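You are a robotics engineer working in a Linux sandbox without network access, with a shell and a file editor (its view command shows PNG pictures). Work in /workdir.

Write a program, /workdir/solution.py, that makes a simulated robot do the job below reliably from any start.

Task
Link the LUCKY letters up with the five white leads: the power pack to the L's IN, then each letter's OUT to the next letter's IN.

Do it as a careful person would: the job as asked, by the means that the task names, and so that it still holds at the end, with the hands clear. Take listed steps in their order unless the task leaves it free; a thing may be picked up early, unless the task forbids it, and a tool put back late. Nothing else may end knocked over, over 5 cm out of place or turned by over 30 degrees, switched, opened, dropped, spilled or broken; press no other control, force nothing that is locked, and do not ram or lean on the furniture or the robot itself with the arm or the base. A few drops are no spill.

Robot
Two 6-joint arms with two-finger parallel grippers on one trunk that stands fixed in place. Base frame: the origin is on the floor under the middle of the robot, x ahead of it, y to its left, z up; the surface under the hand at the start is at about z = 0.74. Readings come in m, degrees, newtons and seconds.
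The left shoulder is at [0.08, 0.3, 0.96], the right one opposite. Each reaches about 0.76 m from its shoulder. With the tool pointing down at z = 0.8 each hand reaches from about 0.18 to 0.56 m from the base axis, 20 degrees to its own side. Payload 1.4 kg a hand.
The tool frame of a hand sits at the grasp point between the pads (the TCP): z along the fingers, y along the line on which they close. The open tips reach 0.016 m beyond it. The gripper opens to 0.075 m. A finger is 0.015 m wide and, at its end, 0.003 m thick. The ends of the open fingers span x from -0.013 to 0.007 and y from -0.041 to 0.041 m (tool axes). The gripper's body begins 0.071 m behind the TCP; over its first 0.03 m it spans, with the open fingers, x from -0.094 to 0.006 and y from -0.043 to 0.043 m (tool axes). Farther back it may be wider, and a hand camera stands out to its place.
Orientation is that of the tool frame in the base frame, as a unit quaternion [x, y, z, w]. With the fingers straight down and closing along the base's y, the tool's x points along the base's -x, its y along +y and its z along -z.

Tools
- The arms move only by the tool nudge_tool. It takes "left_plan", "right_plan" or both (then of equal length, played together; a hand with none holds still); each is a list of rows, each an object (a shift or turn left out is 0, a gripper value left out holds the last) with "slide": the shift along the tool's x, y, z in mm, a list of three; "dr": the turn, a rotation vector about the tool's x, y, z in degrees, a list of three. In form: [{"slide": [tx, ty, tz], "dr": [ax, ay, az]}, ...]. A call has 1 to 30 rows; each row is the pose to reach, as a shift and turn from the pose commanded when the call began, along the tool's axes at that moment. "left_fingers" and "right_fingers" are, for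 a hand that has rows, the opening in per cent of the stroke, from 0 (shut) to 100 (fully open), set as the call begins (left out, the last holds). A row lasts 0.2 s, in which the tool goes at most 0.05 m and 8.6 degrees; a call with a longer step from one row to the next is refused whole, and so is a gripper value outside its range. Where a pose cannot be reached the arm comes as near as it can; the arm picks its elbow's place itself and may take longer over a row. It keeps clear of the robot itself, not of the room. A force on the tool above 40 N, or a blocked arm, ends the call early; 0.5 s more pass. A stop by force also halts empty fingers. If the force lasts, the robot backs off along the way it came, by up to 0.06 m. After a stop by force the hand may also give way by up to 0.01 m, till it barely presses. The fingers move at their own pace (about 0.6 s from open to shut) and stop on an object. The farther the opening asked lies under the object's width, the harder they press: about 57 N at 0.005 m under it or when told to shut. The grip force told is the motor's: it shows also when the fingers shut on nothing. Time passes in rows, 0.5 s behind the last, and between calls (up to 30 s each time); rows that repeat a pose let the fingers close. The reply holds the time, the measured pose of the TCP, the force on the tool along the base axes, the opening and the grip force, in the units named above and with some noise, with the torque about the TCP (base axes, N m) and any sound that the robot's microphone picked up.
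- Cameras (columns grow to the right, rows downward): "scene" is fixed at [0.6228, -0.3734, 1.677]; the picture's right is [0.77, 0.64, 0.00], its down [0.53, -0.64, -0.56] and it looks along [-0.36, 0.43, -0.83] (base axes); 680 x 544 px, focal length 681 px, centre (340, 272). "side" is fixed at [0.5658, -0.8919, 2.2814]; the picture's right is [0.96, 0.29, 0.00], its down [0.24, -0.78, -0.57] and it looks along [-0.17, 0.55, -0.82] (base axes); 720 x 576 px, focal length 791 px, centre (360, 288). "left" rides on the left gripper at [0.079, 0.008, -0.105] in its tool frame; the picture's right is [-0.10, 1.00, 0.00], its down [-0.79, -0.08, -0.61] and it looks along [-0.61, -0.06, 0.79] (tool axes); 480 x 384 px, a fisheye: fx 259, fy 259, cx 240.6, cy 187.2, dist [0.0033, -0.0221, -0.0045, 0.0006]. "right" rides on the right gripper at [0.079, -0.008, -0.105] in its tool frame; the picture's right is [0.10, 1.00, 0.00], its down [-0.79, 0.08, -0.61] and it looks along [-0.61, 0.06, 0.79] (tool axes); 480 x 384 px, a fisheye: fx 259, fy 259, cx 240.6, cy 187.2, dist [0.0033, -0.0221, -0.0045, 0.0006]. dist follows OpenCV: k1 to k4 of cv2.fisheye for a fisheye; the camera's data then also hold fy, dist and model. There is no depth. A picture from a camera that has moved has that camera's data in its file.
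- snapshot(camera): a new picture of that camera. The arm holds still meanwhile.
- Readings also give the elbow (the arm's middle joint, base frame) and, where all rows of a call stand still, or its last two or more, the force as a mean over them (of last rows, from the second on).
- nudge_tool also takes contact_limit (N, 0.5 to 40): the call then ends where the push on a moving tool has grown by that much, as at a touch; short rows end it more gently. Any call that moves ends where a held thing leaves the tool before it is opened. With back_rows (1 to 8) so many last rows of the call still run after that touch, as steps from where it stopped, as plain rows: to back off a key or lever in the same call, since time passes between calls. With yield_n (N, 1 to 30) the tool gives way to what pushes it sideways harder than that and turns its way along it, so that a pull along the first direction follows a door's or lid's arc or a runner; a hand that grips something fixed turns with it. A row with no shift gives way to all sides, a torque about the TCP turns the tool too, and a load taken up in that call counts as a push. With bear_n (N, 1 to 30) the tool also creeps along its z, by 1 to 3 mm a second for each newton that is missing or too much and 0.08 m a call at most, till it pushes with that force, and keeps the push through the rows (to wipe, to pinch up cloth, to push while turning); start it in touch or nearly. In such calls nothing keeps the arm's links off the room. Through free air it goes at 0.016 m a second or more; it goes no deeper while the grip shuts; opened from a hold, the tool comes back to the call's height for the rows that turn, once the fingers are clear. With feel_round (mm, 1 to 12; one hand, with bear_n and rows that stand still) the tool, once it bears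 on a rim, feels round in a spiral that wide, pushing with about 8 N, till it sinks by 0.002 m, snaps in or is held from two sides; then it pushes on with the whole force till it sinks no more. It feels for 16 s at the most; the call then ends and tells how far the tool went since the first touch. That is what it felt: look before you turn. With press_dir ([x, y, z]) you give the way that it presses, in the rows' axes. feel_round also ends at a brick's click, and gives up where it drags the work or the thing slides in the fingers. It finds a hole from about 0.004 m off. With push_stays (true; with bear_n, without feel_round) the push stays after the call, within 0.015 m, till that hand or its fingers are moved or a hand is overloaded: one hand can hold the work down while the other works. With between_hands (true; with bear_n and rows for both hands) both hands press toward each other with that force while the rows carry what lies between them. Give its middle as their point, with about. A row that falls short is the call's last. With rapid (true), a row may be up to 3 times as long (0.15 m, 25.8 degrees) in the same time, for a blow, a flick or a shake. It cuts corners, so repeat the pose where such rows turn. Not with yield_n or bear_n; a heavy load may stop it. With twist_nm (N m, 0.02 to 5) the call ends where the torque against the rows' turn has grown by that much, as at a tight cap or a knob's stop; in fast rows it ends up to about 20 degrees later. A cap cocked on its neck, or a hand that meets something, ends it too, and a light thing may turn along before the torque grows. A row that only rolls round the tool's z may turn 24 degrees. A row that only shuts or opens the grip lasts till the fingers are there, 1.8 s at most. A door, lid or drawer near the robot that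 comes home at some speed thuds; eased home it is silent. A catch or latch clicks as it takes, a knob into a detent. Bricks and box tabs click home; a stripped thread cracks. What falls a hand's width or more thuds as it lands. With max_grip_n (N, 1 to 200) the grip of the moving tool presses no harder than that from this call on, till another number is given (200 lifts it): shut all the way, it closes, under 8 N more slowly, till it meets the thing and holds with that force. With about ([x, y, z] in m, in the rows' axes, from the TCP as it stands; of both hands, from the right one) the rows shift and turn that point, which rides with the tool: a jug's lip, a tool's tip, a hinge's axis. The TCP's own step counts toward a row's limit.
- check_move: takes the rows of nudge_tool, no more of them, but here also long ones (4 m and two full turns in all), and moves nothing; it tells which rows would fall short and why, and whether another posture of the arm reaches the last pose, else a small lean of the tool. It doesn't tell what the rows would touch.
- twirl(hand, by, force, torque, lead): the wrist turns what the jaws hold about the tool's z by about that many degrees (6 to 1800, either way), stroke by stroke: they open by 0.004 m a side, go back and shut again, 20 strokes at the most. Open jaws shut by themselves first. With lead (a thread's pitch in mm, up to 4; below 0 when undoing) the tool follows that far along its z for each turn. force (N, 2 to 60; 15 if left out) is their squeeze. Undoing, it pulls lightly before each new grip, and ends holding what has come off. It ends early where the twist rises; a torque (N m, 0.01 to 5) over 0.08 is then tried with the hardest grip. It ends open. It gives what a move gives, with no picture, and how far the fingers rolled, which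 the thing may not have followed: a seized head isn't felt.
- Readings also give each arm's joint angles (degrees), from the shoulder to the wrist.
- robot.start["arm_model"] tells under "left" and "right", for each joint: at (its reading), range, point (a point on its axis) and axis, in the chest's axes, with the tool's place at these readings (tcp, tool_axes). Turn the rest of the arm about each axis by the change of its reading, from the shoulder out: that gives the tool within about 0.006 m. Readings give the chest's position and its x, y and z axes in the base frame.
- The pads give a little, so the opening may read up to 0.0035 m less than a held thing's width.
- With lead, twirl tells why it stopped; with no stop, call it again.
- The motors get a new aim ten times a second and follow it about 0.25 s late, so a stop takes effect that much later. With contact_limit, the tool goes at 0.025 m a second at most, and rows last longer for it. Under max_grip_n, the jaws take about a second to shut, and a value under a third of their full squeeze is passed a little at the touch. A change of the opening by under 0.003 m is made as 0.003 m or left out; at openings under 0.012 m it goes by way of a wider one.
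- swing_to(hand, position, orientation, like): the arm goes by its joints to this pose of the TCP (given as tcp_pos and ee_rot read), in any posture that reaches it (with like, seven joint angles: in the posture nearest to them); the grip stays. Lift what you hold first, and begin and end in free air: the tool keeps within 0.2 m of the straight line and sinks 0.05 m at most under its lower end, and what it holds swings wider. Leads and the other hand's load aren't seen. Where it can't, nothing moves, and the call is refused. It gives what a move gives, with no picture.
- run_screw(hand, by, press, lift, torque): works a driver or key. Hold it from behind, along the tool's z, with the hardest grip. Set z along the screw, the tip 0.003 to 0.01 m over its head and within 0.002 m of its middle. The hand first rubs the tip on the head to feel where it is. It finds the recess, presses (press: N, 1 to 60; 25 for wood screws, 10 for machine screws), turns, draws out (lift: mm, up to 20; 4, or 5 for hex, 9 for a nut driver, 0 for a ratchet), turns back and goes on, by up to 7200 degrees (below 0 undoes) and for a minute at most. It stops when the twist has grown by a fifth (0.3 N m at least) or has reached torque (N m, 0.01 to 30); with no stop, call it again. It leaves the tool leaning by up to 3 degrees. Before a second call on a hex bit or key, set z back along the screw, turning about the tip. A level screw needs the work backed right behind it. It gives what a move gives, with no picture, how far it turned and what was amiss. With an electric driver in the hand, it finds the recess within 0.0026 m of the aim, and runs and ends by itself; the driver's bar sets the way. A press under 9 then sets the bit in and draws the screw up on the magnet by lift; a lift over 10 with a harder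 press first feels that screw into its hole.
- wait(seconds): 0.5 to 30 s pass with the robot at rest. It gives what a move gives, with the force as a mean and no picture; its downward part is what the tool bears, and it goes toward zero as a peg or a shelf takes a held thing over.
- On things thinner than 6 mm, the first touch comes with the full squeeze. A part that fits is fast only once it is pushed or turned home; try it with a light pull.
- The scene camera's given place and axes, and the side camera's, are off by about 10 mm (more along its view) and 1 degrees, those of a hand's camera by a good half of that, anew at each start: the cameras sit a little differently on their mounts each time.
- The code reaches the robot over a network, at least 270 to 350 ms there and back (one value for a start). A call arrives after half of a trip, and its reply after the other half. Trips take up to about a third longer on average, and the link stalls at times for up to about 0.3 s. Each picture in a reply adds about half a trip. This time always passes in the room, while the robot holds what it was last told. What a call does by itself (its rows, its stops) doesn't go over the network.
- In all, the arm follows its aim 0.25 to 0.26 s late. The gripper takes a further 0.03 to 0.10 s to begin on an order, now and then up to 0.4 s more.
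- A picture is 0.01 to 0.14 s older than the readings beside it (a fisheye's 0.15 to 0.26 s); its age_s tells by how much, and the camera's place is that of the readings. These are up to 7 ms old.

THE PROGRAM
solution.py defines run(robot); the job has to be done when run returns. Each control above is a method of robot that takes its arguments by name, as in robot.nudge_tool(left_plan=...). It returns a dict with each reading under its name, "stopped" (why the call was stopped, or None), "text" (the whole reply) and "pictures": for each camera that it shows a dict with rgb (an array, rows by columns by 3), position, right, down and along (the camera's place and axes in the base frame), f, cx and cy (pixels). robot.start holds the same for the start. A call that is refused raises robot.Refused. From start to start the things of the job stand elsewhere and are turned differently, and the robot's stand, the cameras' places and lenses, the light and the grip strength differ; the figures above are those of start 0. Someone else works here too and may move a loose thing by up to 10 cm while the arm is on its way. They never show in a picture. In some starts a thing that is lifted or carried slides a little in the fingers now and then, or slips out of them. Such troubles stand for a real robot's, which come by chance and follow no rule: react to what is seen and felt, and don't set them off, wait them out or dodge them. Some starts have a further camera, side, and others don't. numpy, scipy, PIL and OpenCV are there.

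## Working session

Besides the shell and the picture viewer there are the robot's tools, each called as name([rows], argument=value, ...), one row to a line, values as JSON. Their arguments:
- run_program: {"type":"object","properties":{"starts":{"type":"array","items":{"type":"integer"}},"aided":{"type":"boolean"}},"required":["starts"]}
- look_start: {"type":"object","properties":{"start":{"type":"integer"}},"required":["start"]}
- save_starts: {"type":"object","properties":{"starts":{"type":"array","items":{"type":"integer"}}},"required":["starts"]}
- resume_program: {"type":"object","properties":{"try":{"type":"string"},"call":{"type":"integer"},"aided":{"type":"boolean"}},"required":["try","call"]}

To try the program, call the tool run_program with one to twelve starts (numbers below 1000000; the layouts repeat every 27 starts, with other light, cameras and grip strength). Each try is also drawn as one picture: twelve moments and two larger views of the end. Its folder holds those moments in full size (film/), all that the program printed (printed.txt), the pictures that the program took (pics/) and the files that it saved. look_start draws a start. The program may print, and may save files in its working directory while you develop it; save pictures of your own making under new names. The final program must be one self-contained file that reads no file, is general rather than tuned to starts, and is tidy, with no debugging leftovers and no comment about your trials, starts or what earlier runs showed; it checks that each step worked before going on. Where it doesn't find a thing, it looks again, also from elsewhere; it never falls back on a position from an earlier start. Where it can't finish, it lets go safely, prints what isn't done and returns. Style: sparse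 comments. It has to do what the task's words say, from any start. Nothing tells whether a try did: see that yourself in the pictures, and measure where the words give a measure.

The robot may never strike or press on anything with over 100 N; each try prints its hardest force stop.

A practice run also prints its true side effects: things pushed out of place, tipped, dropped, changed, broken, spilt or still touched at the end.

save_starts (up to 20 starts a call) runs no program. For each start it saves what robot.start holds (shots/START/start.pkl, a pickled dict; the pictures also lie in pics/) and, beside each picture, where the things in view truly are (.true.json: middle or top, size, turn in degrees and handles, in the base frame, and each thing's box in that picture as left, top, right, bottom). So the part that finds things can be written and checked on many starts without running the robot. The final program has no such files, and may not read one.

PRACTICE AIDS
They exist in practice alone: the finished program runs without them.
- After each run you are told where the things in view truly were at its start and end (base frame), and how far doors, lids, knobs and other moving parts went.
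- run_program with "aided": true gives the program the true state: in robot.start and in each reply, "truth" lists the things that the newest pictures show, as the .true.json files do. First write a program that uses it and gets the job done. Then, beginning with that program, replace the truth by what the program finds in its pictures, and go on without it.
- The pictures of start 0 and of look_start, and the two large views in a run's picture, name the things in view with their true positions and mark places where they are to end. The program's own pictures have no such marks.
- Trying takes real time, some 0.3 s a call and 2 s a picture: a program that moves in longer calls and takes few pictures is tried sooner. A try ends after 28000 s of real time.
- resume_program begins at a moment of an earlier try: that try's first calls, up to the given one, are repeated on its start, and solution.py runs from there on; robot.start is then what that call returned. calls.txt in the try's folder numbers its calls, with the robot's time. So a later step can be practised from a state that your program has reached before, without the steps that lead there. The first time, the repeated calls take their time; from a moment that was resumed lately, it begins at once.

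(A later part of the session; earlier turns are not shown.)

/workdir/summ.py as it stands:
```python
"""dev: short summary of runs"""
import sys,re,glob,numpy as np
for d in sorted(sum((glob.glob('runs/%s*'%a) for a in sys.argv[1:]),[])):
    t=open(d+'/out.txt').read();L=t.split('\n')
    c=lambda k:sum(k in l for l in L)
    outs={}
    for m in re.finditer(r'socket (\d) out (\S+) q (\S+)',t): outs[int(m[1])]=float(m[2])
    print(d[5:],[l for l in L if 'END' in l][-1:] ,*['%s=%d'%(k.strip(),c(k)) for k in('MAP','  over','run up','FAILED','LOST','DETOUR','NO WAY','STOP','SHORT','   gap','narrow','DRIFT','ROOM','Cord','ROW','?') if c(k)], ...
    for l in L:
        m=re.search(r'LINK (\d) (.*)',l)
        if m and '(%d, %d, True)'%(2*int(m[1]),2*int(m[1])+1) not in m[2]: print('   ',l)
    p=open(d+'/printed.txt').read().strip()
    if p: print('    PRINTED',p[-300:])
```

run_program(starts=[57,34,36,33,37,39])

```text
start 57: the program ran to its end; ended at 889 s after 555 calls; force stops 0; side effects: none; picture: runs/018_start57/film.png
truly, at the start (base frame, m): link lead middle [0.368, 0.245, 0.743]; barrel plug middle [0.438, 0.295, 0.746], turned -71.0 degrees; barrel plug middle [0.454, 0.249, 0.746], turned -71.0 degrees; link lead middle [0.329, 0.16, 0.743]; barrel plug middle [0.411, 0.134, 0.746], turned -123.0 degrees; barrel plug middle [0.385, 0.094, 0.746], turned -123.0 degrees; link lead middle [0.38, 0.061, 0.743]; barrel plug middle [0.466, 0.084, 0.746], turned -98.0 degrees; barrel plug middle [0.459, 0.036, 0.746], turned -98.0 degrees; link lead middle [0.377, -0.09, 0.743]; barrel plug middle [0.463, -0.081, 0.746], turned -100.0 degrees; barrel plug middle [0.454, -0.128, 0.746], turned -100.0 degrees; link lead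 middle [0.259, -0.266, 0.743]; barrel plug middle [0.329, -0.215, 0.746], turned -70.0 degrees; barrel plug middle [0.345, -0.26, 0.746], turned -70.0 degrees; peg board middle [0.425, -0.575, 0.856], turned 0.0 degrees
truly, at the end (base frame, m): link lead middle [0.431, 0.213, 0.754]; barrel plug middle [0.511, 0.255, 0.766], turned -90.0 degrees; barrel plug middle [0.511, 0.172, 0.766], turned -90.0 degrees; link lead middle [0.43, 0.082, 0.754]; barrel plug middle [0.511, 0.118, 0.766], turned -90.0 degrees; barrel plug middle [0.511, 0.047, 0.766], turned -90.0 degrees; link lead middle [0.431, -0.051, 0.753]; barrel plug middle [0.511, -0.007, 0.766], turned -90.0 degrees; barrel plug middle [0.511, -0.078, 0.766], turned -90.0 degrees; link lead middle [0.438, -0.169, 0.755]; barrel plug middle [0.511, -0.203, 0.766], turned -90.0 degrees; barrel plug middle [0.511, -0.132, 0.766], turned -90.0 degrees; link lead middle [0.43, -0.293, 0.754]; barrel plug middle [0.511, -0.257, 0.766], turned -89.0 degrees; barrel plug middle [0.511, -0.328, 0.766], turned -91.0 degrees; peg board middle [0.425, -0.575, 0.856], turned 0.0 degrees

start 34: the program ran to its end; ended at 1763 s after 1023 calls; force stops 0; side effects: none; picture: runs/018_start34/film.png
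truly, at the start (base frame, m): link lead middle [0.365, 0.11, 0.743]; barrel plug middle [0.425, 0.172, 0.746], turned -59.0 degrees; barrel plug middle [0.449, 0.131, 0.746], turned -59.0 degrees; link lead middle [0.323, 0.026, 0.743]; barrel plug middle [0.407, 0.043, 0.746], turned -94.0 degrees; barrel plug middle [0.404, -0.005, 0.746], turned -94.0 degrees; link lead middle [0.266, -0.077, 0.743]; barrel plug middle [0.334, -0.025, 0.746], turned -68.0 degrees; barrel plug middle [0.352, -0.069, 0.746], turned -68.0 degrees; link lead middle [0.267, -0.162, 0.743]; barrel plug middle [0.349, -0.186, 0.746], turned -122.0 degrees; barrel plug middle [0.324, -0.226, 0.746], turned -122.0 degrees; link lead middle [0.303, -0.259, 0.743]; barrel plug middle [0.388, -0.238, 0.746], turned -100.0 degrees; barrel plug middle [0.38, -0.285, 0.746], turned -100.0 degrees; peg board middle [0.375, -0.625, 0.856], turned 0.0 degrees
truly, at the end (base frame, m): link lead middle [0.381, 0.163, 0.754]; barrel plug middle [0.461, 0.205, 0.766], turned -90.0 degrees; barrel plug middle [0.461, 0.122, 0.766], turned -90.0 degrees; link lead middle [0.38, 0.032, 0.754]; barrel plug middle [0.461, 0.068, 0.766], turned -90.0 degrees; barrel plug middle [0.461, -0.003, 0.766], turned -90.0 degrees; link lead middle [0.38, -0.093, 0.754]; barrel plug middle [0.461, -0.057, 0.766], turned -90.0 degrees; barrel plug middle [0.461, -0.128, 0.766], turned -90.0 degrees; link lead middle [0.38, -0.217, 0.754]; barrel plug middle [0.461, -0.182, 0.766], turned -90.0 degrees; barrel plug middle [0.461, -0.253, 0.766], turned -90.0 degrees; link lead middle [0.368, -0.321, 0.757]; barrel plug middle [0.403, -0.374, 0.752], turned -120.0 degrees; barrel plug middle [0.461, -0.307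, 0.766], turned -90.0 degrees; peg board middle [0.375, -0.625, 0.856], turned 0.0 degrees
Not done: the link from the K to the Y.

start 36: the program ran to its end; ended at 827 s after 509 calls; force stops 0; side effects: none; picture: runs/018_start36/film.png
truly, at the start (base frame, m): link lead middle [0.406, 0.161, 0.743]; barrel plug middle [0.474, 0.214, 0.746], turned -68.0 degrees; barrel plug middle [0.492, 0.17, 0.746], turned -68.0 degrees; link lead middle [0.311, 0.069, 0.743]; barrel plug middle [0.396, 0.085, 0.746], turned -95.0 degrees; barrel plug middle [0.391, 0.037, 0.746], turned -95.0 degrees; link lead middle [0.281, -0.063, 0.743]; barrel plug middle [0.364, -0.043, 0.746], turned -93.0 degrees; barrel plug middle [0.362, -0.091, 0.746], turned -93.0 degrees; link lead middle [0.408, -0.079, 0.743]; barrel plug middle [0.478, -0.043, 0.746], turned -121.0 degrees; barrel plug middle [0.453, -0.084, 0.746], turned -121.0 degrees; link lead middle [0.362, -0.349, 0.743]; barrel plug middle [0.418, -0.283, 0.746], turned -56.0 degrees; barrel plug middle [0.444, -0.323, 0.746], turned -56.0 degrees; peg board middle [0.425, -0.575, 0.856], turned 0.0 degrees
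truly, at the end (base frame, m): link lead middle [0.431, 0.213, 0.754]; barrel plug middle [0.511, 0.255, 0.766], turned -90.0 degrees; barrel plug middle [0.511, 0.172, 0.766], turned -90.0 degrees; link lead middle [0.43, 0.083, 0.755]; barrel plug middle [0.511, 0.118, 0.766], turned -90.0 degrees; barrel plug middle [0.511, 0.047, 0.766], turned -90.0 degrees; link lead middle [0.43, -0.167, 0.755]; barrel plug middle [0.511, -0.132, 0.766], turned -90.0 degrees; barrel plug middle [0.511, -0.203, 0.766], turned -90.0 degrees; link lead middle [0.484, -0.08, 0.767]; barrel plug middle [0.511, -0.007, 0.766], turned -90.0 degrees; barrel plug middle [0.511, -0.078, 0.766], turned -90.0 degrees; link lead middle [0.43, -0.292, 0.755]; barrel plug middle [0.511, -0.257, 0.766], turned -90.0 degrees; barrel plug middle [0.511, -0.328, 0.766], turned -90.0 degrees; peg board middle [0.425, -0.575, 0.856], turned 0.0 degrees

start 33: the program ran to its end; ended at 2057 s after 1311 calls; force stops 0; side effects: none; picture: runs/018_start33/film.png
truly, at the start (base frame, m): link lead middle [0.252, 0.064, 0.743]; barrel plug middle [0.303, 0.133, 0.746], turned -53.0 degrees; barrel plug middle [0.332, 0.095, 0.746], turned -53.0 degrees; link lead middle [0.326, 0.048, 0.743]; barrel plug middle [0.41, 0.08, 0.746], turned -101.0 degrees; barrel plug middle [0.401, 0.033, 0.746], turned -101.0 degrees; link lead middle [0.293, -0.057, 0.743]; barrel plug middle [0.378, -0.048, 0.746], turned -100.0 degrees; barrel plug middle [0.37, -0.096, 0.746], turned -100.0 degrees; link lead middle [0.354, -0.154, 0.743]; barrel plug middle [0.44, -0.156, 0.746], turned -107.0 degrees; barrel plug middle [0.426, -0.202, 0.746], turned -107.0 degrees; link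 lead middle [0.287, -0.368, 0.743]; barrel plug middle [0.358, -0.32, 0.746], turned -72.0 degrees; barrel plug middle [0.373, -0.365, 0.746], turned -72.0 degrees; peg board middle [0.425, -0.625, 0.856], turned 0.0 degrees
truly, at the end (base frame, m): link lead middle [0.431, 0.164, 0.755]; barrel plug middle [0.511, 0.205, 0.766], turned -90.0 degrees; barrel plug middle [0.511, 0.122, 0.766], turned -91.0 degrees; link lead middle [0.494, -0.009, 0.77]; barrel plug middle [0.511, 0.067, 0.766], turned -88.0 degrees; barrel plug middle [0.511, -0.004, 0.766], turned -87.0 degrees; link lead middle [0.429, -0.093, 0.755]; barrel plug middle [0.509, -0.056, 0.767], turned -91.0 degrees; barrel plug middle [0.511, -0.128, 0.766], turned -90.0 degrees; link lead middle [0.43, -0.218, 0.754]; barrel plug middle [0.511, -0.182, 0.766], turned -90.0 degrees; barrel plug middle [0.511, -0.253, 0.766], turned -90.0 degrees; link lead middle [0.43, -0.342, 0.754]; barrel plug middle [0.511, -0.307, 0.766], turned -90.0 degrees; barrel plug middle [0.511, -0.378, 0.766], turned -90.0 degrees; peg board middle [0.425, -0.625, 0.856], turned 0.0 degrees
Not done: the link from the U to the C.

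start 37: the program ran to its end; ended at 809 s after 523 calls; force stops 0; side effects: none; picture: runs/018_start37/film.png
truly, at the start (base frame, m): link lead middle [0.333, 0.232, 0.744]; barrel plug middle [0.412, 0.265, 0.746], turned -83.0 degrees; barrel plug middle [0.418, 0.219, 0.746], turned -85.0 degrees; link lead middle [0.36, 0.18, 0.743]; barrel plug middle [0.442, 0.155, 0.746], turned -123.0 degrees; barrel plug middle [0.416, 0.115, 0.746], turned -123.0 degrees; link lead middle [0.32, -0.03, 0.743]; barrel plug middle [0.404, -0.013, 0.746], turned -94.0 degrees; barrel plug middle [0.4, -0.06, 0.746], turned -94.0 degrees; link lead middle [0.376, -0.129, 0.743]; barrel plug middle [0.461, -0.113, 0.746], turned -96.0 degrees; barrel plug middle [0.456, -0.161, 0.746], turned -96.0 degrees; link lead middle [0.37, -0.266, 0.743]; barrel plug middle [0.435, -0.21, 0.746], turned -65.0 degrees; barrel plug middle [0.455, -0.253, 0.746], turned -65.0 degrees; peg board middle [0.425, -0.575, 0.856], turned 0.0 degrees
truly, at the end (base frame, m): link lead middle [0.431, 0.213, 0.754]; barrel plug middle [0.511, 0.255, 0.766], turned -90.0 degrees; barrel plug middle [0.511, 0.172, 0.766], turned -90.0 degrees; link lead middle [0.43, 0.082, 0.754]; barrel plug middle [0.511, 0.118, 0.766], turned -90.0 degrees; barrel plug middle [0.511, 0.047, 0.766], turned -90.0 degrees; link lead middle [0.43, -0.042, 0.754]; barrel plug middle [0.511, -0.007, 0.766], turned -90.0 degrees; barrel plug middle [0.511, -0.078, 0.766], turned -90.0 degrees; link lead middle [0.43, -0.168, 0.756]; barrel plug middle [0.511, -0.132, 0.767], turned -90.0 degrees; barrel plug middle [0.511, -0.203, 0.766], turned -90.0 degrees; link lead middle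 [0.438, -0.293, 0.756]; barrel plug middle [0.511, -0.328, 0.766], turned -91.0 degrees; barrel plug middle [0.511, -0.257, 0.767], turned -90.0 degrees; peg board middle [0.425, -0.575, 0.856], turned 0.0 degrees

start 39: the program ran to its end; ended at 820 s after 505 calls; force stops 0; side effects: none; picture: runs/018_start39/film.png
truly, at the start (base frame, m): link lead middle [0.291, 0.169, 0.743]; barrel plug middle [0.354, 0.228, 0.746], turned -63.0 degrees; barrel plug middle [0.375, 0.185, 0.746], turned -63.0 degrees; link lead middle [0.282, 0.08, 0.743]; barrel plug middle [0.368, 0.082, 0.746], turned -105.0 degrees; barrel plug middle [0.356, 0.035, 0.746], turned -105.0 degrees; link lead middle [0.324, -0.071, 0.743]; barrel plug middle [0.387, -0.013, 0.746], turned -64.0 degrees; barrel plug middle [0.409, -0.056, 0.746], turned -64.0 degrees; link lead middle [0.313, -0.224, 0.744]; barrel plug middle [0.368, -0.158, 0.746], turned -56.0 degrees; barrel plug middle [0.395, -0.197, 0.746], turned -58.0 degrees; link lead middle [0.342, -0.266, 0.743]; barrel plug middle [0.425, -0.287, 0.746], turned -120.0 degrees; barrel plug middle [0.401, -0.329, 0.746], turned -120.0 degrees; peg board middle [0.425, -0.575, 0.856], turned 0.0 degrees
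truly, at the end (base frame, m): link lead middle [0.431, 0.214, 0.754]; barrel plug middle [0.511, 0.255, 0.766], turned -90.0 degrees; barrel plug middle [0.511, 0.172, 0.766], turned -90.0 degrees; link lead middle [0.43, 0.083, 0.756]; barrel plug middle [0.511, 0.118, 0.766], turned -90.0 degrees; barrel plug middle [0.511, 0.047, 0.767], turned -91.0 degrees; link lead middle [0.43, -0.042, 0.754]; barrel plug middle [0.511, -0.007, 0.766], turned -90.0 degrees; barrel plug middle [0.511, -0.078, 0.766], turned -90.0 degrees; link lead middle [0.43, -0.167, 0.753]; barrel plug middle [0.511, -0.132, 0.766], turned -90.0 degrees; barrel plug middle [0.511, -0.203, 0.765], turned -90.0 degrees; link lead middle [0.43, -0.292, 0.753]; barrel plug middle [0.511, -0.257, 0.766], turned -91.0 degrees; barrel plug middle [0.511, -0.328, 0.766], turned -90.0 degrees; peg board middle [0.425, -0.575, 0.856], turned 0.0 degrees
```

```bash
cd /workdir; python3 summ.py 018 | cut -c1-220; grep -h "MAP\|FAILED\|LOST\|DETOUR\|NO WAY\|STOP\|SHORT\|shut\|ROOM\|SNAP" runs/018_start34/out.txt | awk -F'[][]' '$2>=330' | cut -c1-150 | head -48
```

```text
018_start33 ['[1311] END 9 2247 s'] MAP=54 over=110 run up=26 DETOUR=1 SHORT=2 narrow=1 DRIFT=1 ?=2 out [-0.3, -0.5, -0.0, -0.2, 2.6, -0.7, -0.5, -0.7, -0.8, -0.5]
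    [774] LINK 1 [(2, None, False), (3, None, False), (4, 5, True), (5, 4, True)]
    [1052] LINK 1 [(2, None, False), (3, None, False), (4, 5, True), (5, 4, True)]
    PRINTED Not done: the link from the U to the C.
018_start34 ['[1023] END 9 1557 s'] MAP=57 over=104 run up=21 FAILED=3 LOST=20 DETOUR=11 SHORT=2 narrow=6 DRIFT=4 ROOM=1 Cord=7 out [-0.6, -0.4, -0.6, -0.4, -0.3, -0.5, -0.3, -0.4, -0.2, -1.3]
    PRINTED Not done: the link from the K to the Y.
018_start36 ['[509] END 10 794 s'] MAP=22 over=32 run up=13 DETOUR=2 narrow=2 ROOM=2 ?=1 out [-0.8, -0.8, -0.4, -0.6, -0.2, -0.5, -0.6, -0.9, -0.7, -1.1]
    [500] LINK 2 [(4, None, False), (5, None, False)]
018_start37 ['[523] END 10 766 s'] MAP=22 over=35 run up=15 DETOUR=2 narrow=1 DRIFT=1 ROOM=2 out [-0.8, -0.6, -0.2, -0.5, -0.8, -0.2, -1.0, -0.3, -1.1, -0.7]
018_start39 ['[505] END 10 762 s'] MAP=20 over=33 run up=14 narrow=1 ?=3 out [-0.5, -0.7, -0.1, -0.6, -0.0, -0.6, -0.4, 0.0, -0.3, -0.6]
018_start57 ['[555] END 10 846 s'] MAP=24 over=42 run up=17 DETOUR=3 STOP=1 narrow=1 ROOM=3 ?=4 out [-0.3, -0.6, 0.0, -0.8, -0.2, -0.5, -0.4, -0.6, -0.2, -0.2]
[337]   shut [-3.04 -3.08 -0.56] [-14.94   0.    14.66] 0.0109
[348] MAP 13 (382,-179,20)>1 (419,-244,10)>0 (395,-289,33)>3 (409,-322,-2)>2
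[357]   shut [0.72 1.92 1.79] [-7.37 -0.   21.19] 0.0109
[378]   SNAP
[387] MAP 14 S7(472,-254,0)>1 (385,-163,49)>0 (410,-322,-3)>3 (395,-288,33)>2
[396]   shut [-0.03  2.08  2.84] [-6.42 -0.   21.98] 0.0109
[401] FAILED 6
[410] MAP 15 S7(472,-254,0)>3 (395,-289,34)>2 (410,-322,-3)>1 (439,-170,22)>0 (341,-331,-144)
[421]   shut [-0.38 -0.62  1.43] [-9.12  0.   22.54] 0.0109
[442]   SNAP
[451] MAP 16 S6(472,-183,0)>1 S7(472,-254,0)>0 (395,-289,34)>3 (410,-322,-3)>2 (341,-332,-142)
[455] MAP 17 (410,-322,-3)>1 (395,-288,34)>0
[464]   shut [-0.97  2.74  1.58] [-9.48  0.   22.98] 0.0109
[473] FAILED 9
[482] MAP 18 (435,-371,-2)>1 (394,-310,57)>0
[491]   shut [-1.04  5.54  1.46] [-5.78 -0.   19.18] 0.0109
[512]   SNAP
[521] MAP 19 S8(472,-307,0)>1 (440,-379,-73)>0
[534]   shut [-0.02  0.62  1.92] [-9.32 -0.   22.45] 0.0112
[543] FAILED 9
[552] MAP 20 S8(472,-308,0)>1 (440,-380,-50)>0
[561]   LOST 0.6 (array([-0.01,  0.09, -0.07]), np.float32(0.34524897))
[568] MAP 21 S8(472,-308,0)>1 (439,-379,-50)>0
[568] DETOUR Cord [ 417.21 -351.32  746.1 ] right [ 0. 30.  0.] [ 351.3  -378.76  746.1 ]
[579]   shut [-3.63 -3.21  0.03] [-13.16   0.    18.62] 0.0014
[590] MAP 22 S8(472,-308,0)>1 (394,-381,-40)>0
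[595]   LOST 0.9 (array([ 0.05, -0.4 ,  1.03]), np.float32(0.10281615))
[602] MAP 23 S8(472,-307,0)>1 (395,-381,-40)>0
[605]   LOST 1 (array([-1.51, -0.79, -0.69]), np.float32(0.3210668))
[611] MAP 24 S8(472,-308,0)>1 (395,-381,-40)>0
[611] DETOUR Cord [ 369.34 -357.35  746.1 ] right [0. 0. 0.] [ 351.3  -378.76  746.1 ]
[622]   shut [ 0.64  2.35 -0.28] [-14.82  -0.    11.18] 0.0051
[629] MAP 25 S8(472,-308,0)>1 (399,-377,-40)>0
[636]   LOST 0.7 (array([0.1 , 1.42, 0.69]), np.float32(0.2689734))
[643] MAP 26 S8(472,-308,0)>1 (397,-376,-42)>0
[648]   LOST 0.9 (array([-0.  , -0.88, -0.02]), np.float32(0.107955016))
[655] MAP 27 S8(472,-308,0)>1 (400,-376,-40)>0
[655] DETOUR Cord [ 374.05 -353.25  746.1 ] right [0. 0. 0.] [ 351.3  -378.76  746.1 ]
[664]   shut [ 1.28  4.64 -0.65] [-15.42  -0.    10.73] 0.0048
[675] MAP 28 S8(472,-308,0)>1 (403,-384,-30)>0
[678]   LOST 1 (array([-1.37, -1.82, -0.58]), np.float32(0.28241897))
[685] MAP 29 S0(472,204,0)>1 S1(472,121,0)>0 S8(471,-308,0)
[689] MAP 30 S2(472,67,0)>1 S3(472,-4,0)>0 S8(471,-308,0)
[694] MAP 31 S4(471,-58,0)>1 S5(472,-129,0)>0 S8(471,-308,0)
[698] MAP 32 S6(472,-183,0)>1 S7(472,-254,0)>0 S8(471,-308,0)>3 (405,-384,-10)>2
[702] MAP 33 S8(472,-308,0)>1 (404,-385,-30)>0
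[709]   LOST 0.7 (array([-0.08, -5.18, -0.13]), np.float32(0.094216906))
[716] MAP 34 S8(472,-308,0)>1 (404,-384,-30)>0
```

```bash
cd /workdir; ls; wc -l core.py hand.py job.py; cat job.py
```

```text
__pycache__
a1.py
a2.py
a3.py
a4.py
ba1.py
ba2.py
build.py
cal0.pkl
cal1.pkl
cal2.pkl
cal3.pkl
cal7.pkl
cal9.pkl
cam.py
core.py
core_old.py
core_v3.py
dev.py
devrun.py
e1.py
exp.py
geo.py
hand.py
hand_old.py
hand_v3.py
hv.py
id1.py
id2.py
id3.py
job.py
job_old.py
job_v3.py
kin.py
load.py
mont.py
mot.py
pairs.pkl
pc.py
pics
rec.py
ringobs.pkl
rp.py
runs
shots
solution.py
start0
summ.py
t1.py
t2.py
t3.py
t4.py
t5.py
t6.py
t7.py
t8.py
tab.py
v
  605 core.py
  139 hand.py
  419 job.py
 1163 total
from hand import *
from itertools import product
log = lambda *a: None  # DBG
note = lambda *a: None  # DBG
FORCE = False  # DBG

TILT = np.radians(46)
PINCH = np.array([-0.001, 0, 0.0115])
OPENING, HOVER = 31, 0.015
SEARCH = [(0,), (0.07, -0.07), (0.2, 0.03, -0.14), (0.3, 0.12, -0.04, -0.2, -0.36)]
NAMES = ["power pack", "L", "U", "C", "K", "Y"]


def grasp_pose(plug, turn, tilt):
    R = attitude(plug.yaw + turn, tilt)
    return plug.middle - R @ PINCH, R


class Hold:
    """A plug between the fingers: its front and axis in the tool's frame."""

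    def __init__(self, hand, plug):
        self.hand, self.width, self.doubts = hand, plug.WIDTH, 0
        p, R = hand.pose()
        middle, self.axis = (plug.middle - p) @ R * [1, 0, 1], unit(plug.axis @ R * [1, 0, 1])
        self.front = middle + self.axis * BODY / 2

    def firm(self):
        return self.width[0] < self.hand.gap < self.width[1]

    def check(self, touching=False):
        """Look at the plug again; false if it has left the fingers or can't be made out any more."""
        view = self.hand.look()
        if not self.firm():
            log('   gap', self.hand.gap)  # DBG
            return False
        frame = view.axes @ np.array([self.axis, [0, 1, 0], np.cross(self.axis, [0, 1, 0])]).T
        front, axis = view.tcp + view.axes @ self.front, frame[:, 0]
        spread = np.array([1e-4, 0.002, 0.002, 0.001, 0.04, 0.01])
        fit = fit_plug(view, front, axis, spread, (2, 1.5), frame, True)
        if fit[2] < 0.8:
            wider = fit_plug(view, front, axis, spread, (4, 2, 1.5), frame, True)
            fit = wider if wider[2] > fit[2] + 0.1 else fit
        if fit[2] < 0.6 and not touching:
            log('   narrow %.2f' % fit[2])  # DBG
            slid = [fit_plug(view, front + axis * by, axis, spread * 2, (8, 4, 2, 1.5), frame, True) for by in (0, -0.005, 0.005)]
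            fit = next((f for f in slid if f[2] > 0.78 and f[1] @ axis > np.cos(np.radians(7))), fit)
        log('   held', (fit[0] - view.tcp) @ view.axes * 1000, np.degrees([np.arctan2(*(fit[1] @ view.axes)[[0, 2]]), (fit[1] @ view.axes)[1]]), 'q %.2f gap %.1f marks %d' % (fit[2], self.hand.gap * 1000, len(view.marks)))  # DBG
        if fit[2] > 0.52:
            self.front, self.axis, self.doubts = (fit[0] - view.tcp) @ view.axes, fit[1] @ view.axes, 0
        elif not touching:
            self.doubts += 1
        return self.doubts < 4

    @property
    def tilt(self):
        """The lean of the tool that holds the plug level."""
        return np.pi / 2 + np.arctan2(self.axis[0], self.axis[2])

    def tip(self):
        p, R = self.hand.pose()
        return p + R @ (self.front + self.axis * PIN)


class Job:
    def __init__(self, robot):
        self.survey = Survey()
        self.hands = [Hand(robot, side, self.survey) for side in ("left", "right")]
        self.pushed, self.seated, self.done, self.worked = set(), set(), [False] * 5, False

    def use(self, hand):
        for other in self.hands:
            if other is not hand:
                self.park(other)
        return hand

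    def park(self, hand):
        if not hand.parked:
            hand.parked = hand.travel(np.array([0.3, 0.3 * hand.sign, 0.9]), attitude(0, 0))

    def calibrate(self):
        stations = np.array([(32, 30, 87, 0, -10), (30, 15, 87, 0, -10), (30, 2, 86, -15, 5), (33, -5, 85, -20, 38),
                             (31, 10, 85, 25, 30), (36, 20, 85, -20, 38), (33, 27, 85, 10, 35), (30, 29, 88, 0, 0)])
        for shift in ((0, 0, 0), (2, -3, 1), (-1, -1, 3)):
            for hand in self.hands:
                self.use(hand)
                for x, y, z, yaw, tilt in stations + np.r_[shift, 0, 0]:
                    R = attitude(np.radians(yaw * hand.sign), np.radians(tilt))
                    hand.travel(np.array([x, y * hand.sign, z]) / 100, R, 100)
                    self.survey.views.append(hand.look())
                views = [v for v in self.survey.views if v.side == hand.side]
                tips = find_fingertips(views)
                if tips is not None:
                    self.survey.tips[hand.side] = views[0], tips
            if self.survey.find_row() and len(self.survey.tips) == 2:
                self.survey.learn_labels()
                log('row', self.survey.trials, self.survey.x[30:] * 1000, *['\n    %s %s' % (np.degrees(x[:9]), x[9:] * 1000) for x in (self.survey.x[:15], self.survey.x[15:30])])  # DBG
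                return True
            log('ROW not found', getattr(self.survey, 'trials', None), list(self.survey.tips))  # DBG
        return False

    def linked(self, n):
        return {2 * n, 2 * n + 1} <= self.seated

    def look_round(self, n, shifts):
        """Map the table round link n; returns the map and the plugs on it, paired."""
        survey, views = self.survey, []
        ys = survey.sockets()[:, 1]
        for y in np.clip(ys[2 * n:2 * n + 2].mean() + np.array(shifts), ys[-1] - 0.08, ys[0] + 0.08):
            hand = self.use(self.hands[int(y < 0)])
            for x, z, tilt in ((survey.x[30] - 0.105, 0.89, 15), (survey.x[30] - 0.2, 0.91, -3)):
                hand.travel(np.array([x, y, z]), attitude(0, np.radians(tilt)), 0)
                views.append(hand.look())
        table = TableMap(views, survey.x[30])
        plugs = [p for p in (self.inspect(k, views) for k in range(10)) if p]
        raised = [p.front - p.axis * back for p in plugs for back in (0.005, 0.013, 0.021, 0.029)]
        plugs = [p for p in plugs if p.socket // 2 == n or not self.linked(p.socket // 2)]
        plugs += [p for p in table.lying_plugs()
                  if all(np.linalg.norm(p.middle - table.shadow(P, p.middle)) > 0.009 for P in raised)]
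        table.pair(plugs)
        note(table, plugs)  # DBG
        return table, plugs

    def inspect(self, k, views):
        """The plug in socket k, if there is one; notes whether it is home."""
        socket, inward = self.survey.sockets()[k], self.survey.inward
        near = [v for v in views if v.shows(socket - np.outer([0, 0.03], inward)).all() and abs(v.pos[1] - socket[1]) < 0.16]
        spread = np.array([0.005, 0.001, 0.0003, 0.01, 0.03, 0.05])
        for view in sorted(near, key=lambda v: np.linalg.norm(v.pos - socket))[:2]:
            fits = [fit_plug(view, socket - inward * out, inward, spread, (3, 2, 1.5)) for out in (0.001, 0.005)]
            front, axis, quality = max(fits, key=lambda f: f[2])
            out = (socket - front) @ inward
            if quality > 0.45: log('  socket', k, 'out %.1f q %.2f' % (out * 1000, quality), (front - socket)[1:] * 1000, 'dy %.2f' % (view.pos[1] - socket[1]))  # DBG
            if quality > 0.6 and out < PIN and abs((front - socket) @ self.survey.along) < 0.003:
                if out < 0.0003:
                    self.seated.add(k)
                if out > 0.0025:
                    self.seated.discard(k)
                return Plug(front, inward, k)
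        if any(k in v.marks for v in near):
            self.seated.discard(k)
            self.pushed.discard(k)
        return Plug(socket - inward * 0.004 * (k not in self.seated), inward, k) if k in self.pushed else None

    def hover(self, hand, plug, turn, tilt, drift):
        """Line the fingers up just over a plug; returns the TCP's place for the grasp, or None if the plug has gone."""
        goal = None
        for gain in (1, 0.9, 0.7, 0.6, 0.6, 0.6, 0):
            view = hand.look()
            along, least = (0.0015, 0.45) if goal is None else (0.0006, 0.36)
            if plug.socket is None and not plug.refit(view, along, 0.0007, (9, 5, 3, 2, 1.5), least):
                log('  LOST', gain, plug.last)  # DBG
                return None
            p, R = grasp_pose(plug, turn, tilt)
            aim = p + UP * HOVER - drift
            off = hand.pose()[0] - aim
            log('  over', off * 1000, 'refit', *getattr(plug, 'last', ()), len(view.marks))  # DBG
            if goal is not None and (not gain or (abs(off @ plug.axis) < 0.0015 and abs(off @ R[:, 1]) < 0.002)):
                return p
            goal = hand.joints(aim, R) if goal is None else goal - gain * hand.slide(off)
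            if not hand.run_up(goal, -UP):
                return None

    def take(self, hand, plug, turn, tilt):
        """Come straight down on a plug and shut the fingers on it."""
        (p, R), drift = grasp_pose(plug, turn, tilt), np.zeros(3)
        if not self.use(hand).travel(p + UP * 0.055, R, OPENING):
            return None
        for _ in range(3):
            p = self.hover(hand, plug, turn, tilt, drift)
            if p is None:
                return None
            for least in (0, 0.0017):
                height = hand.pose()[0][2] - p[2]
                if height > least and not hand.go_on(-UP * (min(height, 0.02) + 0.0015 * (plug.socket is None))):
                    return None
            off = hand.pose()[0] - p
            log('  down', off * 1000, hand.force)  # DBG
            if abs(off @ plug.axis) < 0.0035 and abs(off @ R[:, 1]) < 0.006:
                break
            log('  DRIFT')  # DBG
            drift += 0.8 * off * [1, 1, 0]
        hand.send([hand.q] * 2, 0)
        hold = Hold(hand, plug)
        log('  shut', (hand.pose()[0] - p) * 1000, hold.front * 1000, hand.gap)  # DBG
        return hold if hold.firm() else None

    def let_go(self, hand):
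        hand.send([hand.q] * 2, OPENING + 6)
        p, R = hand.pose()
        hand.move(np.r_[min(p[0], self.survey.x[30] - 0.024), p[1], p[2] + 0.03], R, 0.01)

    def carry(self, hold, p, R):
        """Lift the plug over the others and bring the tool above a pose."""
        hand, (here, now) = hold.hand, hold.hand.pose()
        lift = np.r_[min(here[0], self.survey.x[30] - 0.05), here[1], here[2] + 0.038]
        return hand.move(lift, now, 0.008) and hand.move(np.r_[p[:2], lift[2]], R, 0.014, 2) and hold.firm()

    def put_down(self, hand):
        p, R = hand.pose()
        p[0] = min(p[0], self.survey.x[30] - 0.06)
        if hand.move(p, R, 0.008):
            hand.move(np.r_[p[:2], TABLE + PLUG_R + 0.001 - (R @ PINCH)[2]], R, 0.008, 2)

    def miss(self, hold, k):
        """How deep the pin's tip is in a socket, and how it lies off the socket's axis."""
        off = hold.tip() - self.survey.sockets()[k]
        depth = off @ self.survey.inward
        log('  tip', np.r_[depth, off[1:]] * 1000, hold.hand.force)  # DBG
        return depth, off - depth * self.survey.inward

    def facing(self, hold, k, out):
        R = attitude(self.survey.yaw, hold.tilt)
        return self.survey.sockets()[k] - self.survey.inward * out - R @ (hold.front + hold.axis * PIN), R

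    def creep(self, hold, k):
        """Go on along the axis till the pin bears; false if it strays."""
        hand = hold.hand
        first, off = self.miss(hold, k)
        for gone in np.arange(0.003, 0.02, 0.003):
            if not hand.go_on(0.003 * self.survey.inward - 0.5 * off) or not hold.check(True):
                return False
            depth, off = self.miss(hold, k)
            if np.linalg.norm(off) > 0.0016:
                return False
            if depth < first + gone - 0.0028 or depth > 0.005:
                break
        return True

    def press(self, hold, k):
        """Push straight in with a growing force, which the soft joints get as a lead on their aims."""
        hand, inward = hold.hand, self.survey.inward
        slide, lead = hand.slide(inward), hand.chain.jacobian(hand.q, hold.tip())[:3].T @ inward / hand.STIFFNESS
        first = depth = self.miss(hold, k)[0]
        rest, inside = hand.q + np.clip(slide / 1.5, -1, 1) * hand.FRICTION, False
        for force in (2, 6, 11, 16, 20, 23, 25, 26, 26, 12, 26, 12, 27):
            log('  press', force)  # DBG
            home, pressed = k in self.seated, hand.send([rest + slide * (depth - first) + lead * force] * 2)
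            if hand.snap:
                log('  SNAP')  # DBG
                self.seated.add(k)
            if home or not pressed or not hold.firm() or np.linalg.norm(hand.force) > (30 if hand.snap else 35):
                break
            if not inside and not hold.check(True):
                break
            depth, off = self.miss(hold, k)
            if not inside and np.linalg.norm(off) > 0.002:
                break
            inside = force > 5
        if inside or k in self.seated:
            self.pushed.add(k)
        hand.send([(hand.aim + hand.q) / 2, hand.q, hand.q])
        return k in self.pushed

    def plug_in(self, hold, k):
        hand = hold.hand
        if not (hold.check() and self.carry(hold, *self.facing(hold, k, 0.022))
                and hand.move(*self.facing(hold, k, 0.016), 0.008) and hold.check()):
            return False
        goal = hand.joints(*self.facing(hold, k, 0.005))
        for gain in (0.9,) + (0.6,) * 9:
            log('  run up')  # DBG
            if abs(hold.tilt - TILT) > np.radians(7) or not hand.run_up(goal, self.survey.inward) or not hold.check():
                return False
            depth, off = self.miss(hold, k)
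            if depth < -0.012:
                return False
            goal = goal - gain * hand.slide(off)
            if np.linalg.norm(off) < 0.0012 and self.creep(hold, k) and self.press(hold, k):
                return True
        return False

    def direct(self, plug, k, wish):
        """The arm and the turn of the grasp from which a plug can go straight into socket k."""
        seat = grasp_pose(Plug(self.survey.sockets()[k], self.survey.inward), 0, TILT)
        turns = np.radians([0, -10, 10, -20, 20, -28, 28] if plug.socket is None else [0])
        ways = [(hand.strain(*grasp_pose(plug, turn, TILT)) + hand.strain(*seat) + 2 * abs(turn - wish), hand, turn)
                for hand, turn in product(self.hands, turns)]
        strain, hand, turn = min(ways, key=lambda w: w[0])
        log('direct', k, plug.front * 1000, 'yaw %.0f' % np.degrees(plug.yaw), hand.side, 'turn %.0f strain %.2f' % (np.degrees(turn), strain))  # DBG
        return (hand, turn) if np.isfinite(strain) else None

    def detour(self, table, plug, k):
        """The arm, turn, tilt and free spot for laying a plug down in front of socket k."""
        survey, spots, ways = self.survey, [], []
        outs = np.arange(0.06, 0.14, 0.015) + 0.06 * isinstance(plug, Cord)
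        shifts = np.arange(-0.09 if k % 2 else -0.015 if k else -0.06, 0.14, 0.015)
        for out, shift, yaw in product(outs, shifts, (0, -0.6, 0.6, -1.3, 1.3)):
            front = survey.sockets()[k] - survey.inward * out + survey.along * shift
            spot = Plug(np.r_[front[:2], TABLE + PLUG_R], heading(yaw))
            spots.append((8 * out + 10 * abs(shift) + 2 * abs(yaw) + 6 * table.crowding(spot, 0), spot))
        spots.sort(key=lambda s: s[0])
        for hand, tilt, turn in product(self.hands, np.radians([30, 15, 0, -15]), np.radians([0, -20, 20, 180])):
            p, R = grasp_pose(plug, turn, tilt)
            strain = hand.strain(p, R) + 2 * abs(np.sin(turn))
            for cost, spot in spots if np.isfinite(strain) else ():
                if ways and strain + cost > min(w[0] for w in ways):
                    break
                end = grasp_pose(spot, turn, tilt)
                swing = rotvec(R.T @ end[1])
                if np.linalg.norm(swing) < 2.4 and np.isfinite(hand.strain(*end) + hand.strain((p + end[0]) / 2, R @ rot(swing / 2))):
                    ways.append((strain + cost, hand, turn, tilt, spot))
                    break
        return min(ways, key=lambda w: w[0])[1:] if ways else None

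    def lay_aside(self, table, plug, k, by_cord=False):
        """Move a plug into the open before socket k, by its cord if need be; false if no arm can."""
        for grip in [plug] * (not by_cord) + table.cord_grips(plug):
            way = self.detour(table, grip, k)
            if way:
                hand, turn, tilt, spot = way
                log('DETOUR', type(grip).__name__, grip.front * 1000, hand.side, np.degrees([turn, tilt, spot.yaw]), spot.front * 1000)  # DBG
                hold = self.take(hand, grip, turn, tilt)
                if hold:
                    self.carry(hold, *grasp_pose(spot, turn, tilt))
                    self.put_down(hand)
                self.let_go(hand)
                return True
        log('NO WAY')  # DBG
        return False

    def handle(self, table, plug, k, goes):
        """One go at bringing a plug to socket k, varied by the goes before; false if no arm can take it."""
        way, lying = self.direct(plug, k, np.radians([0, 0, 0, 20, -20][goes % 5])), plug.socket is None
        doubtful = k ^ 1 in self.pushed and not plug.sure and goes < 2
        if FORCE and lying and goes == 0 and k % 2 == 0 and self.lay_aside(table, plug, k, True): return True  # DBG
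        if lying and (not way or doubtful or goes % 3 == 2) and self.lay_aside(table, plug, k, goes in (3, 5, 8)):
            return True
        if not way:
            return False
        hand, turn = way
        hold = self.take(hand, plug, turn, TILT)
        if hold and not lying:
            self.press(hold, k)
        elif hold and not self.plug_in(hold, k):
            log('FAILED', k)  # DBG
            self.put_down(hand)
        self.let_go(hand)
        return True

    def make_room(self, table, plugs, n, own):
        """Move a plug of another lead from where link n's cord would come to lie over it."""
        socket, survey = self.survey.sockets()[2 * n + 1], self.survey
        strays = [p for p in plugs if p.socket is None and p.mate and p.mate.socket is None and p not in (own, own.mate)
                  and (socket - p.front) @ survey.inward < 0.175 and (p.middle - socket) @ survey.along < 0.02]
        if not strays or n == 4:
            return False
        plug = min(strays, key=lambda p: p.middle[1])
        log('ROOM', n, plug.front * 1000)  # DBG
        return self.lay_aside(table, plug, 2 * n + 2 + int(plug.middle[1] < plug.mate.middle[1]))

    def choose(self, table, plugs, n, goes):
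        """The plug to handle next for link n, and its socket."""
        ends, sockets = (2 * n, 2 * n + 1), self.survey.sockets()
        inside = [p for p in plugs if p.socket in ends]
        for plug in inside:
            if plug.socket not in self.seated:
                return plug, plug.socket
        if inside:
            mate = inside[0].mate
            return (mate, inside[0].socket ^ 1) if mate and mate.socket is None else None
        free = [p for p in plugs if p.socket is None and p.mate and p.mate.socket is None]
        if not free:
            return None
        first = max(free, key=lambda p: (p.middle + p.mate.middle) @ [0.3, 1, 0])
        lead = sorted((first, first.mate), key=lambda p: -p.middle[1])

        def cost(plug, k, side):
            apart = sockets[k] - plug.mate.front
            overhead = sum(np.linalg.norm((sockets[j] - plug.front)[:2]) < 0.04 for j in self.pushed)
            return np.linalg.norm(apart[:2]) + 2 * max(0, 0.05 - side * apart[1]) + 0.5 * table.crowding(plug) + overhead

        return sorted(zip(lead, ends, (1, -1)), key=lambda c: cost(*c))[goes // 3 % 2][:2]

    def link(self, n):
        lost = goes = cleared = 0
        while lost < len(SEARCH) and goes < 10:
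            table, plugs = self.look_round(n, SEARCH[lost])
            if self.linked(n):
                log('LINK', n, [(p.socket, p.mate and p.mate.socket, p.sure) for p in plugs if p.socket is not None])  # DBG
                return not any(p.sure and p.mate.socket is None for p in plugs if p.socket in (2 * n, 2 * n + 1))
            choice, before = self.choose(table, plugs, n, goes), len(self.seated)
            if choice and cleared < 4 and self.make_room(table, plugs, n, choice[0]):
                cleared += 1
            elif choice and self.handle(table, *choice, goes):
                lost, goes, self.worked = 0, 0 if len(self.seated) > before else goes + 1, True
            else:
                lost += 1
        return False

    def work(self):
        """Link the letters in turn, then go over them again till nothing more needs doing."""
        if not self.calibrate():
            return
        for _ in range(3):
            self.worked = False
            for n in range(5):
                self.done[n] = self.link(n)
            if not self.worked:
                break

    def withdraw(self):
        for hand in self.hands:
            if not hand.parked and hand.pose()[0][2] < 0.84:
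                self.let_go(hand)
            self.park(hand)


def run(robot):
    job = Job(robot)
    try:
        job.work()
    except robot.Refused as refusal:
        print("A move was refused:", refusal)
    job.withdraw()
    for n, done in enumerate(job.done):
        if not done:
            print(f"Not done: the link from the {NAMES[n]} to the {NAMES[n + 1]}.")
    return job  # DBG
```

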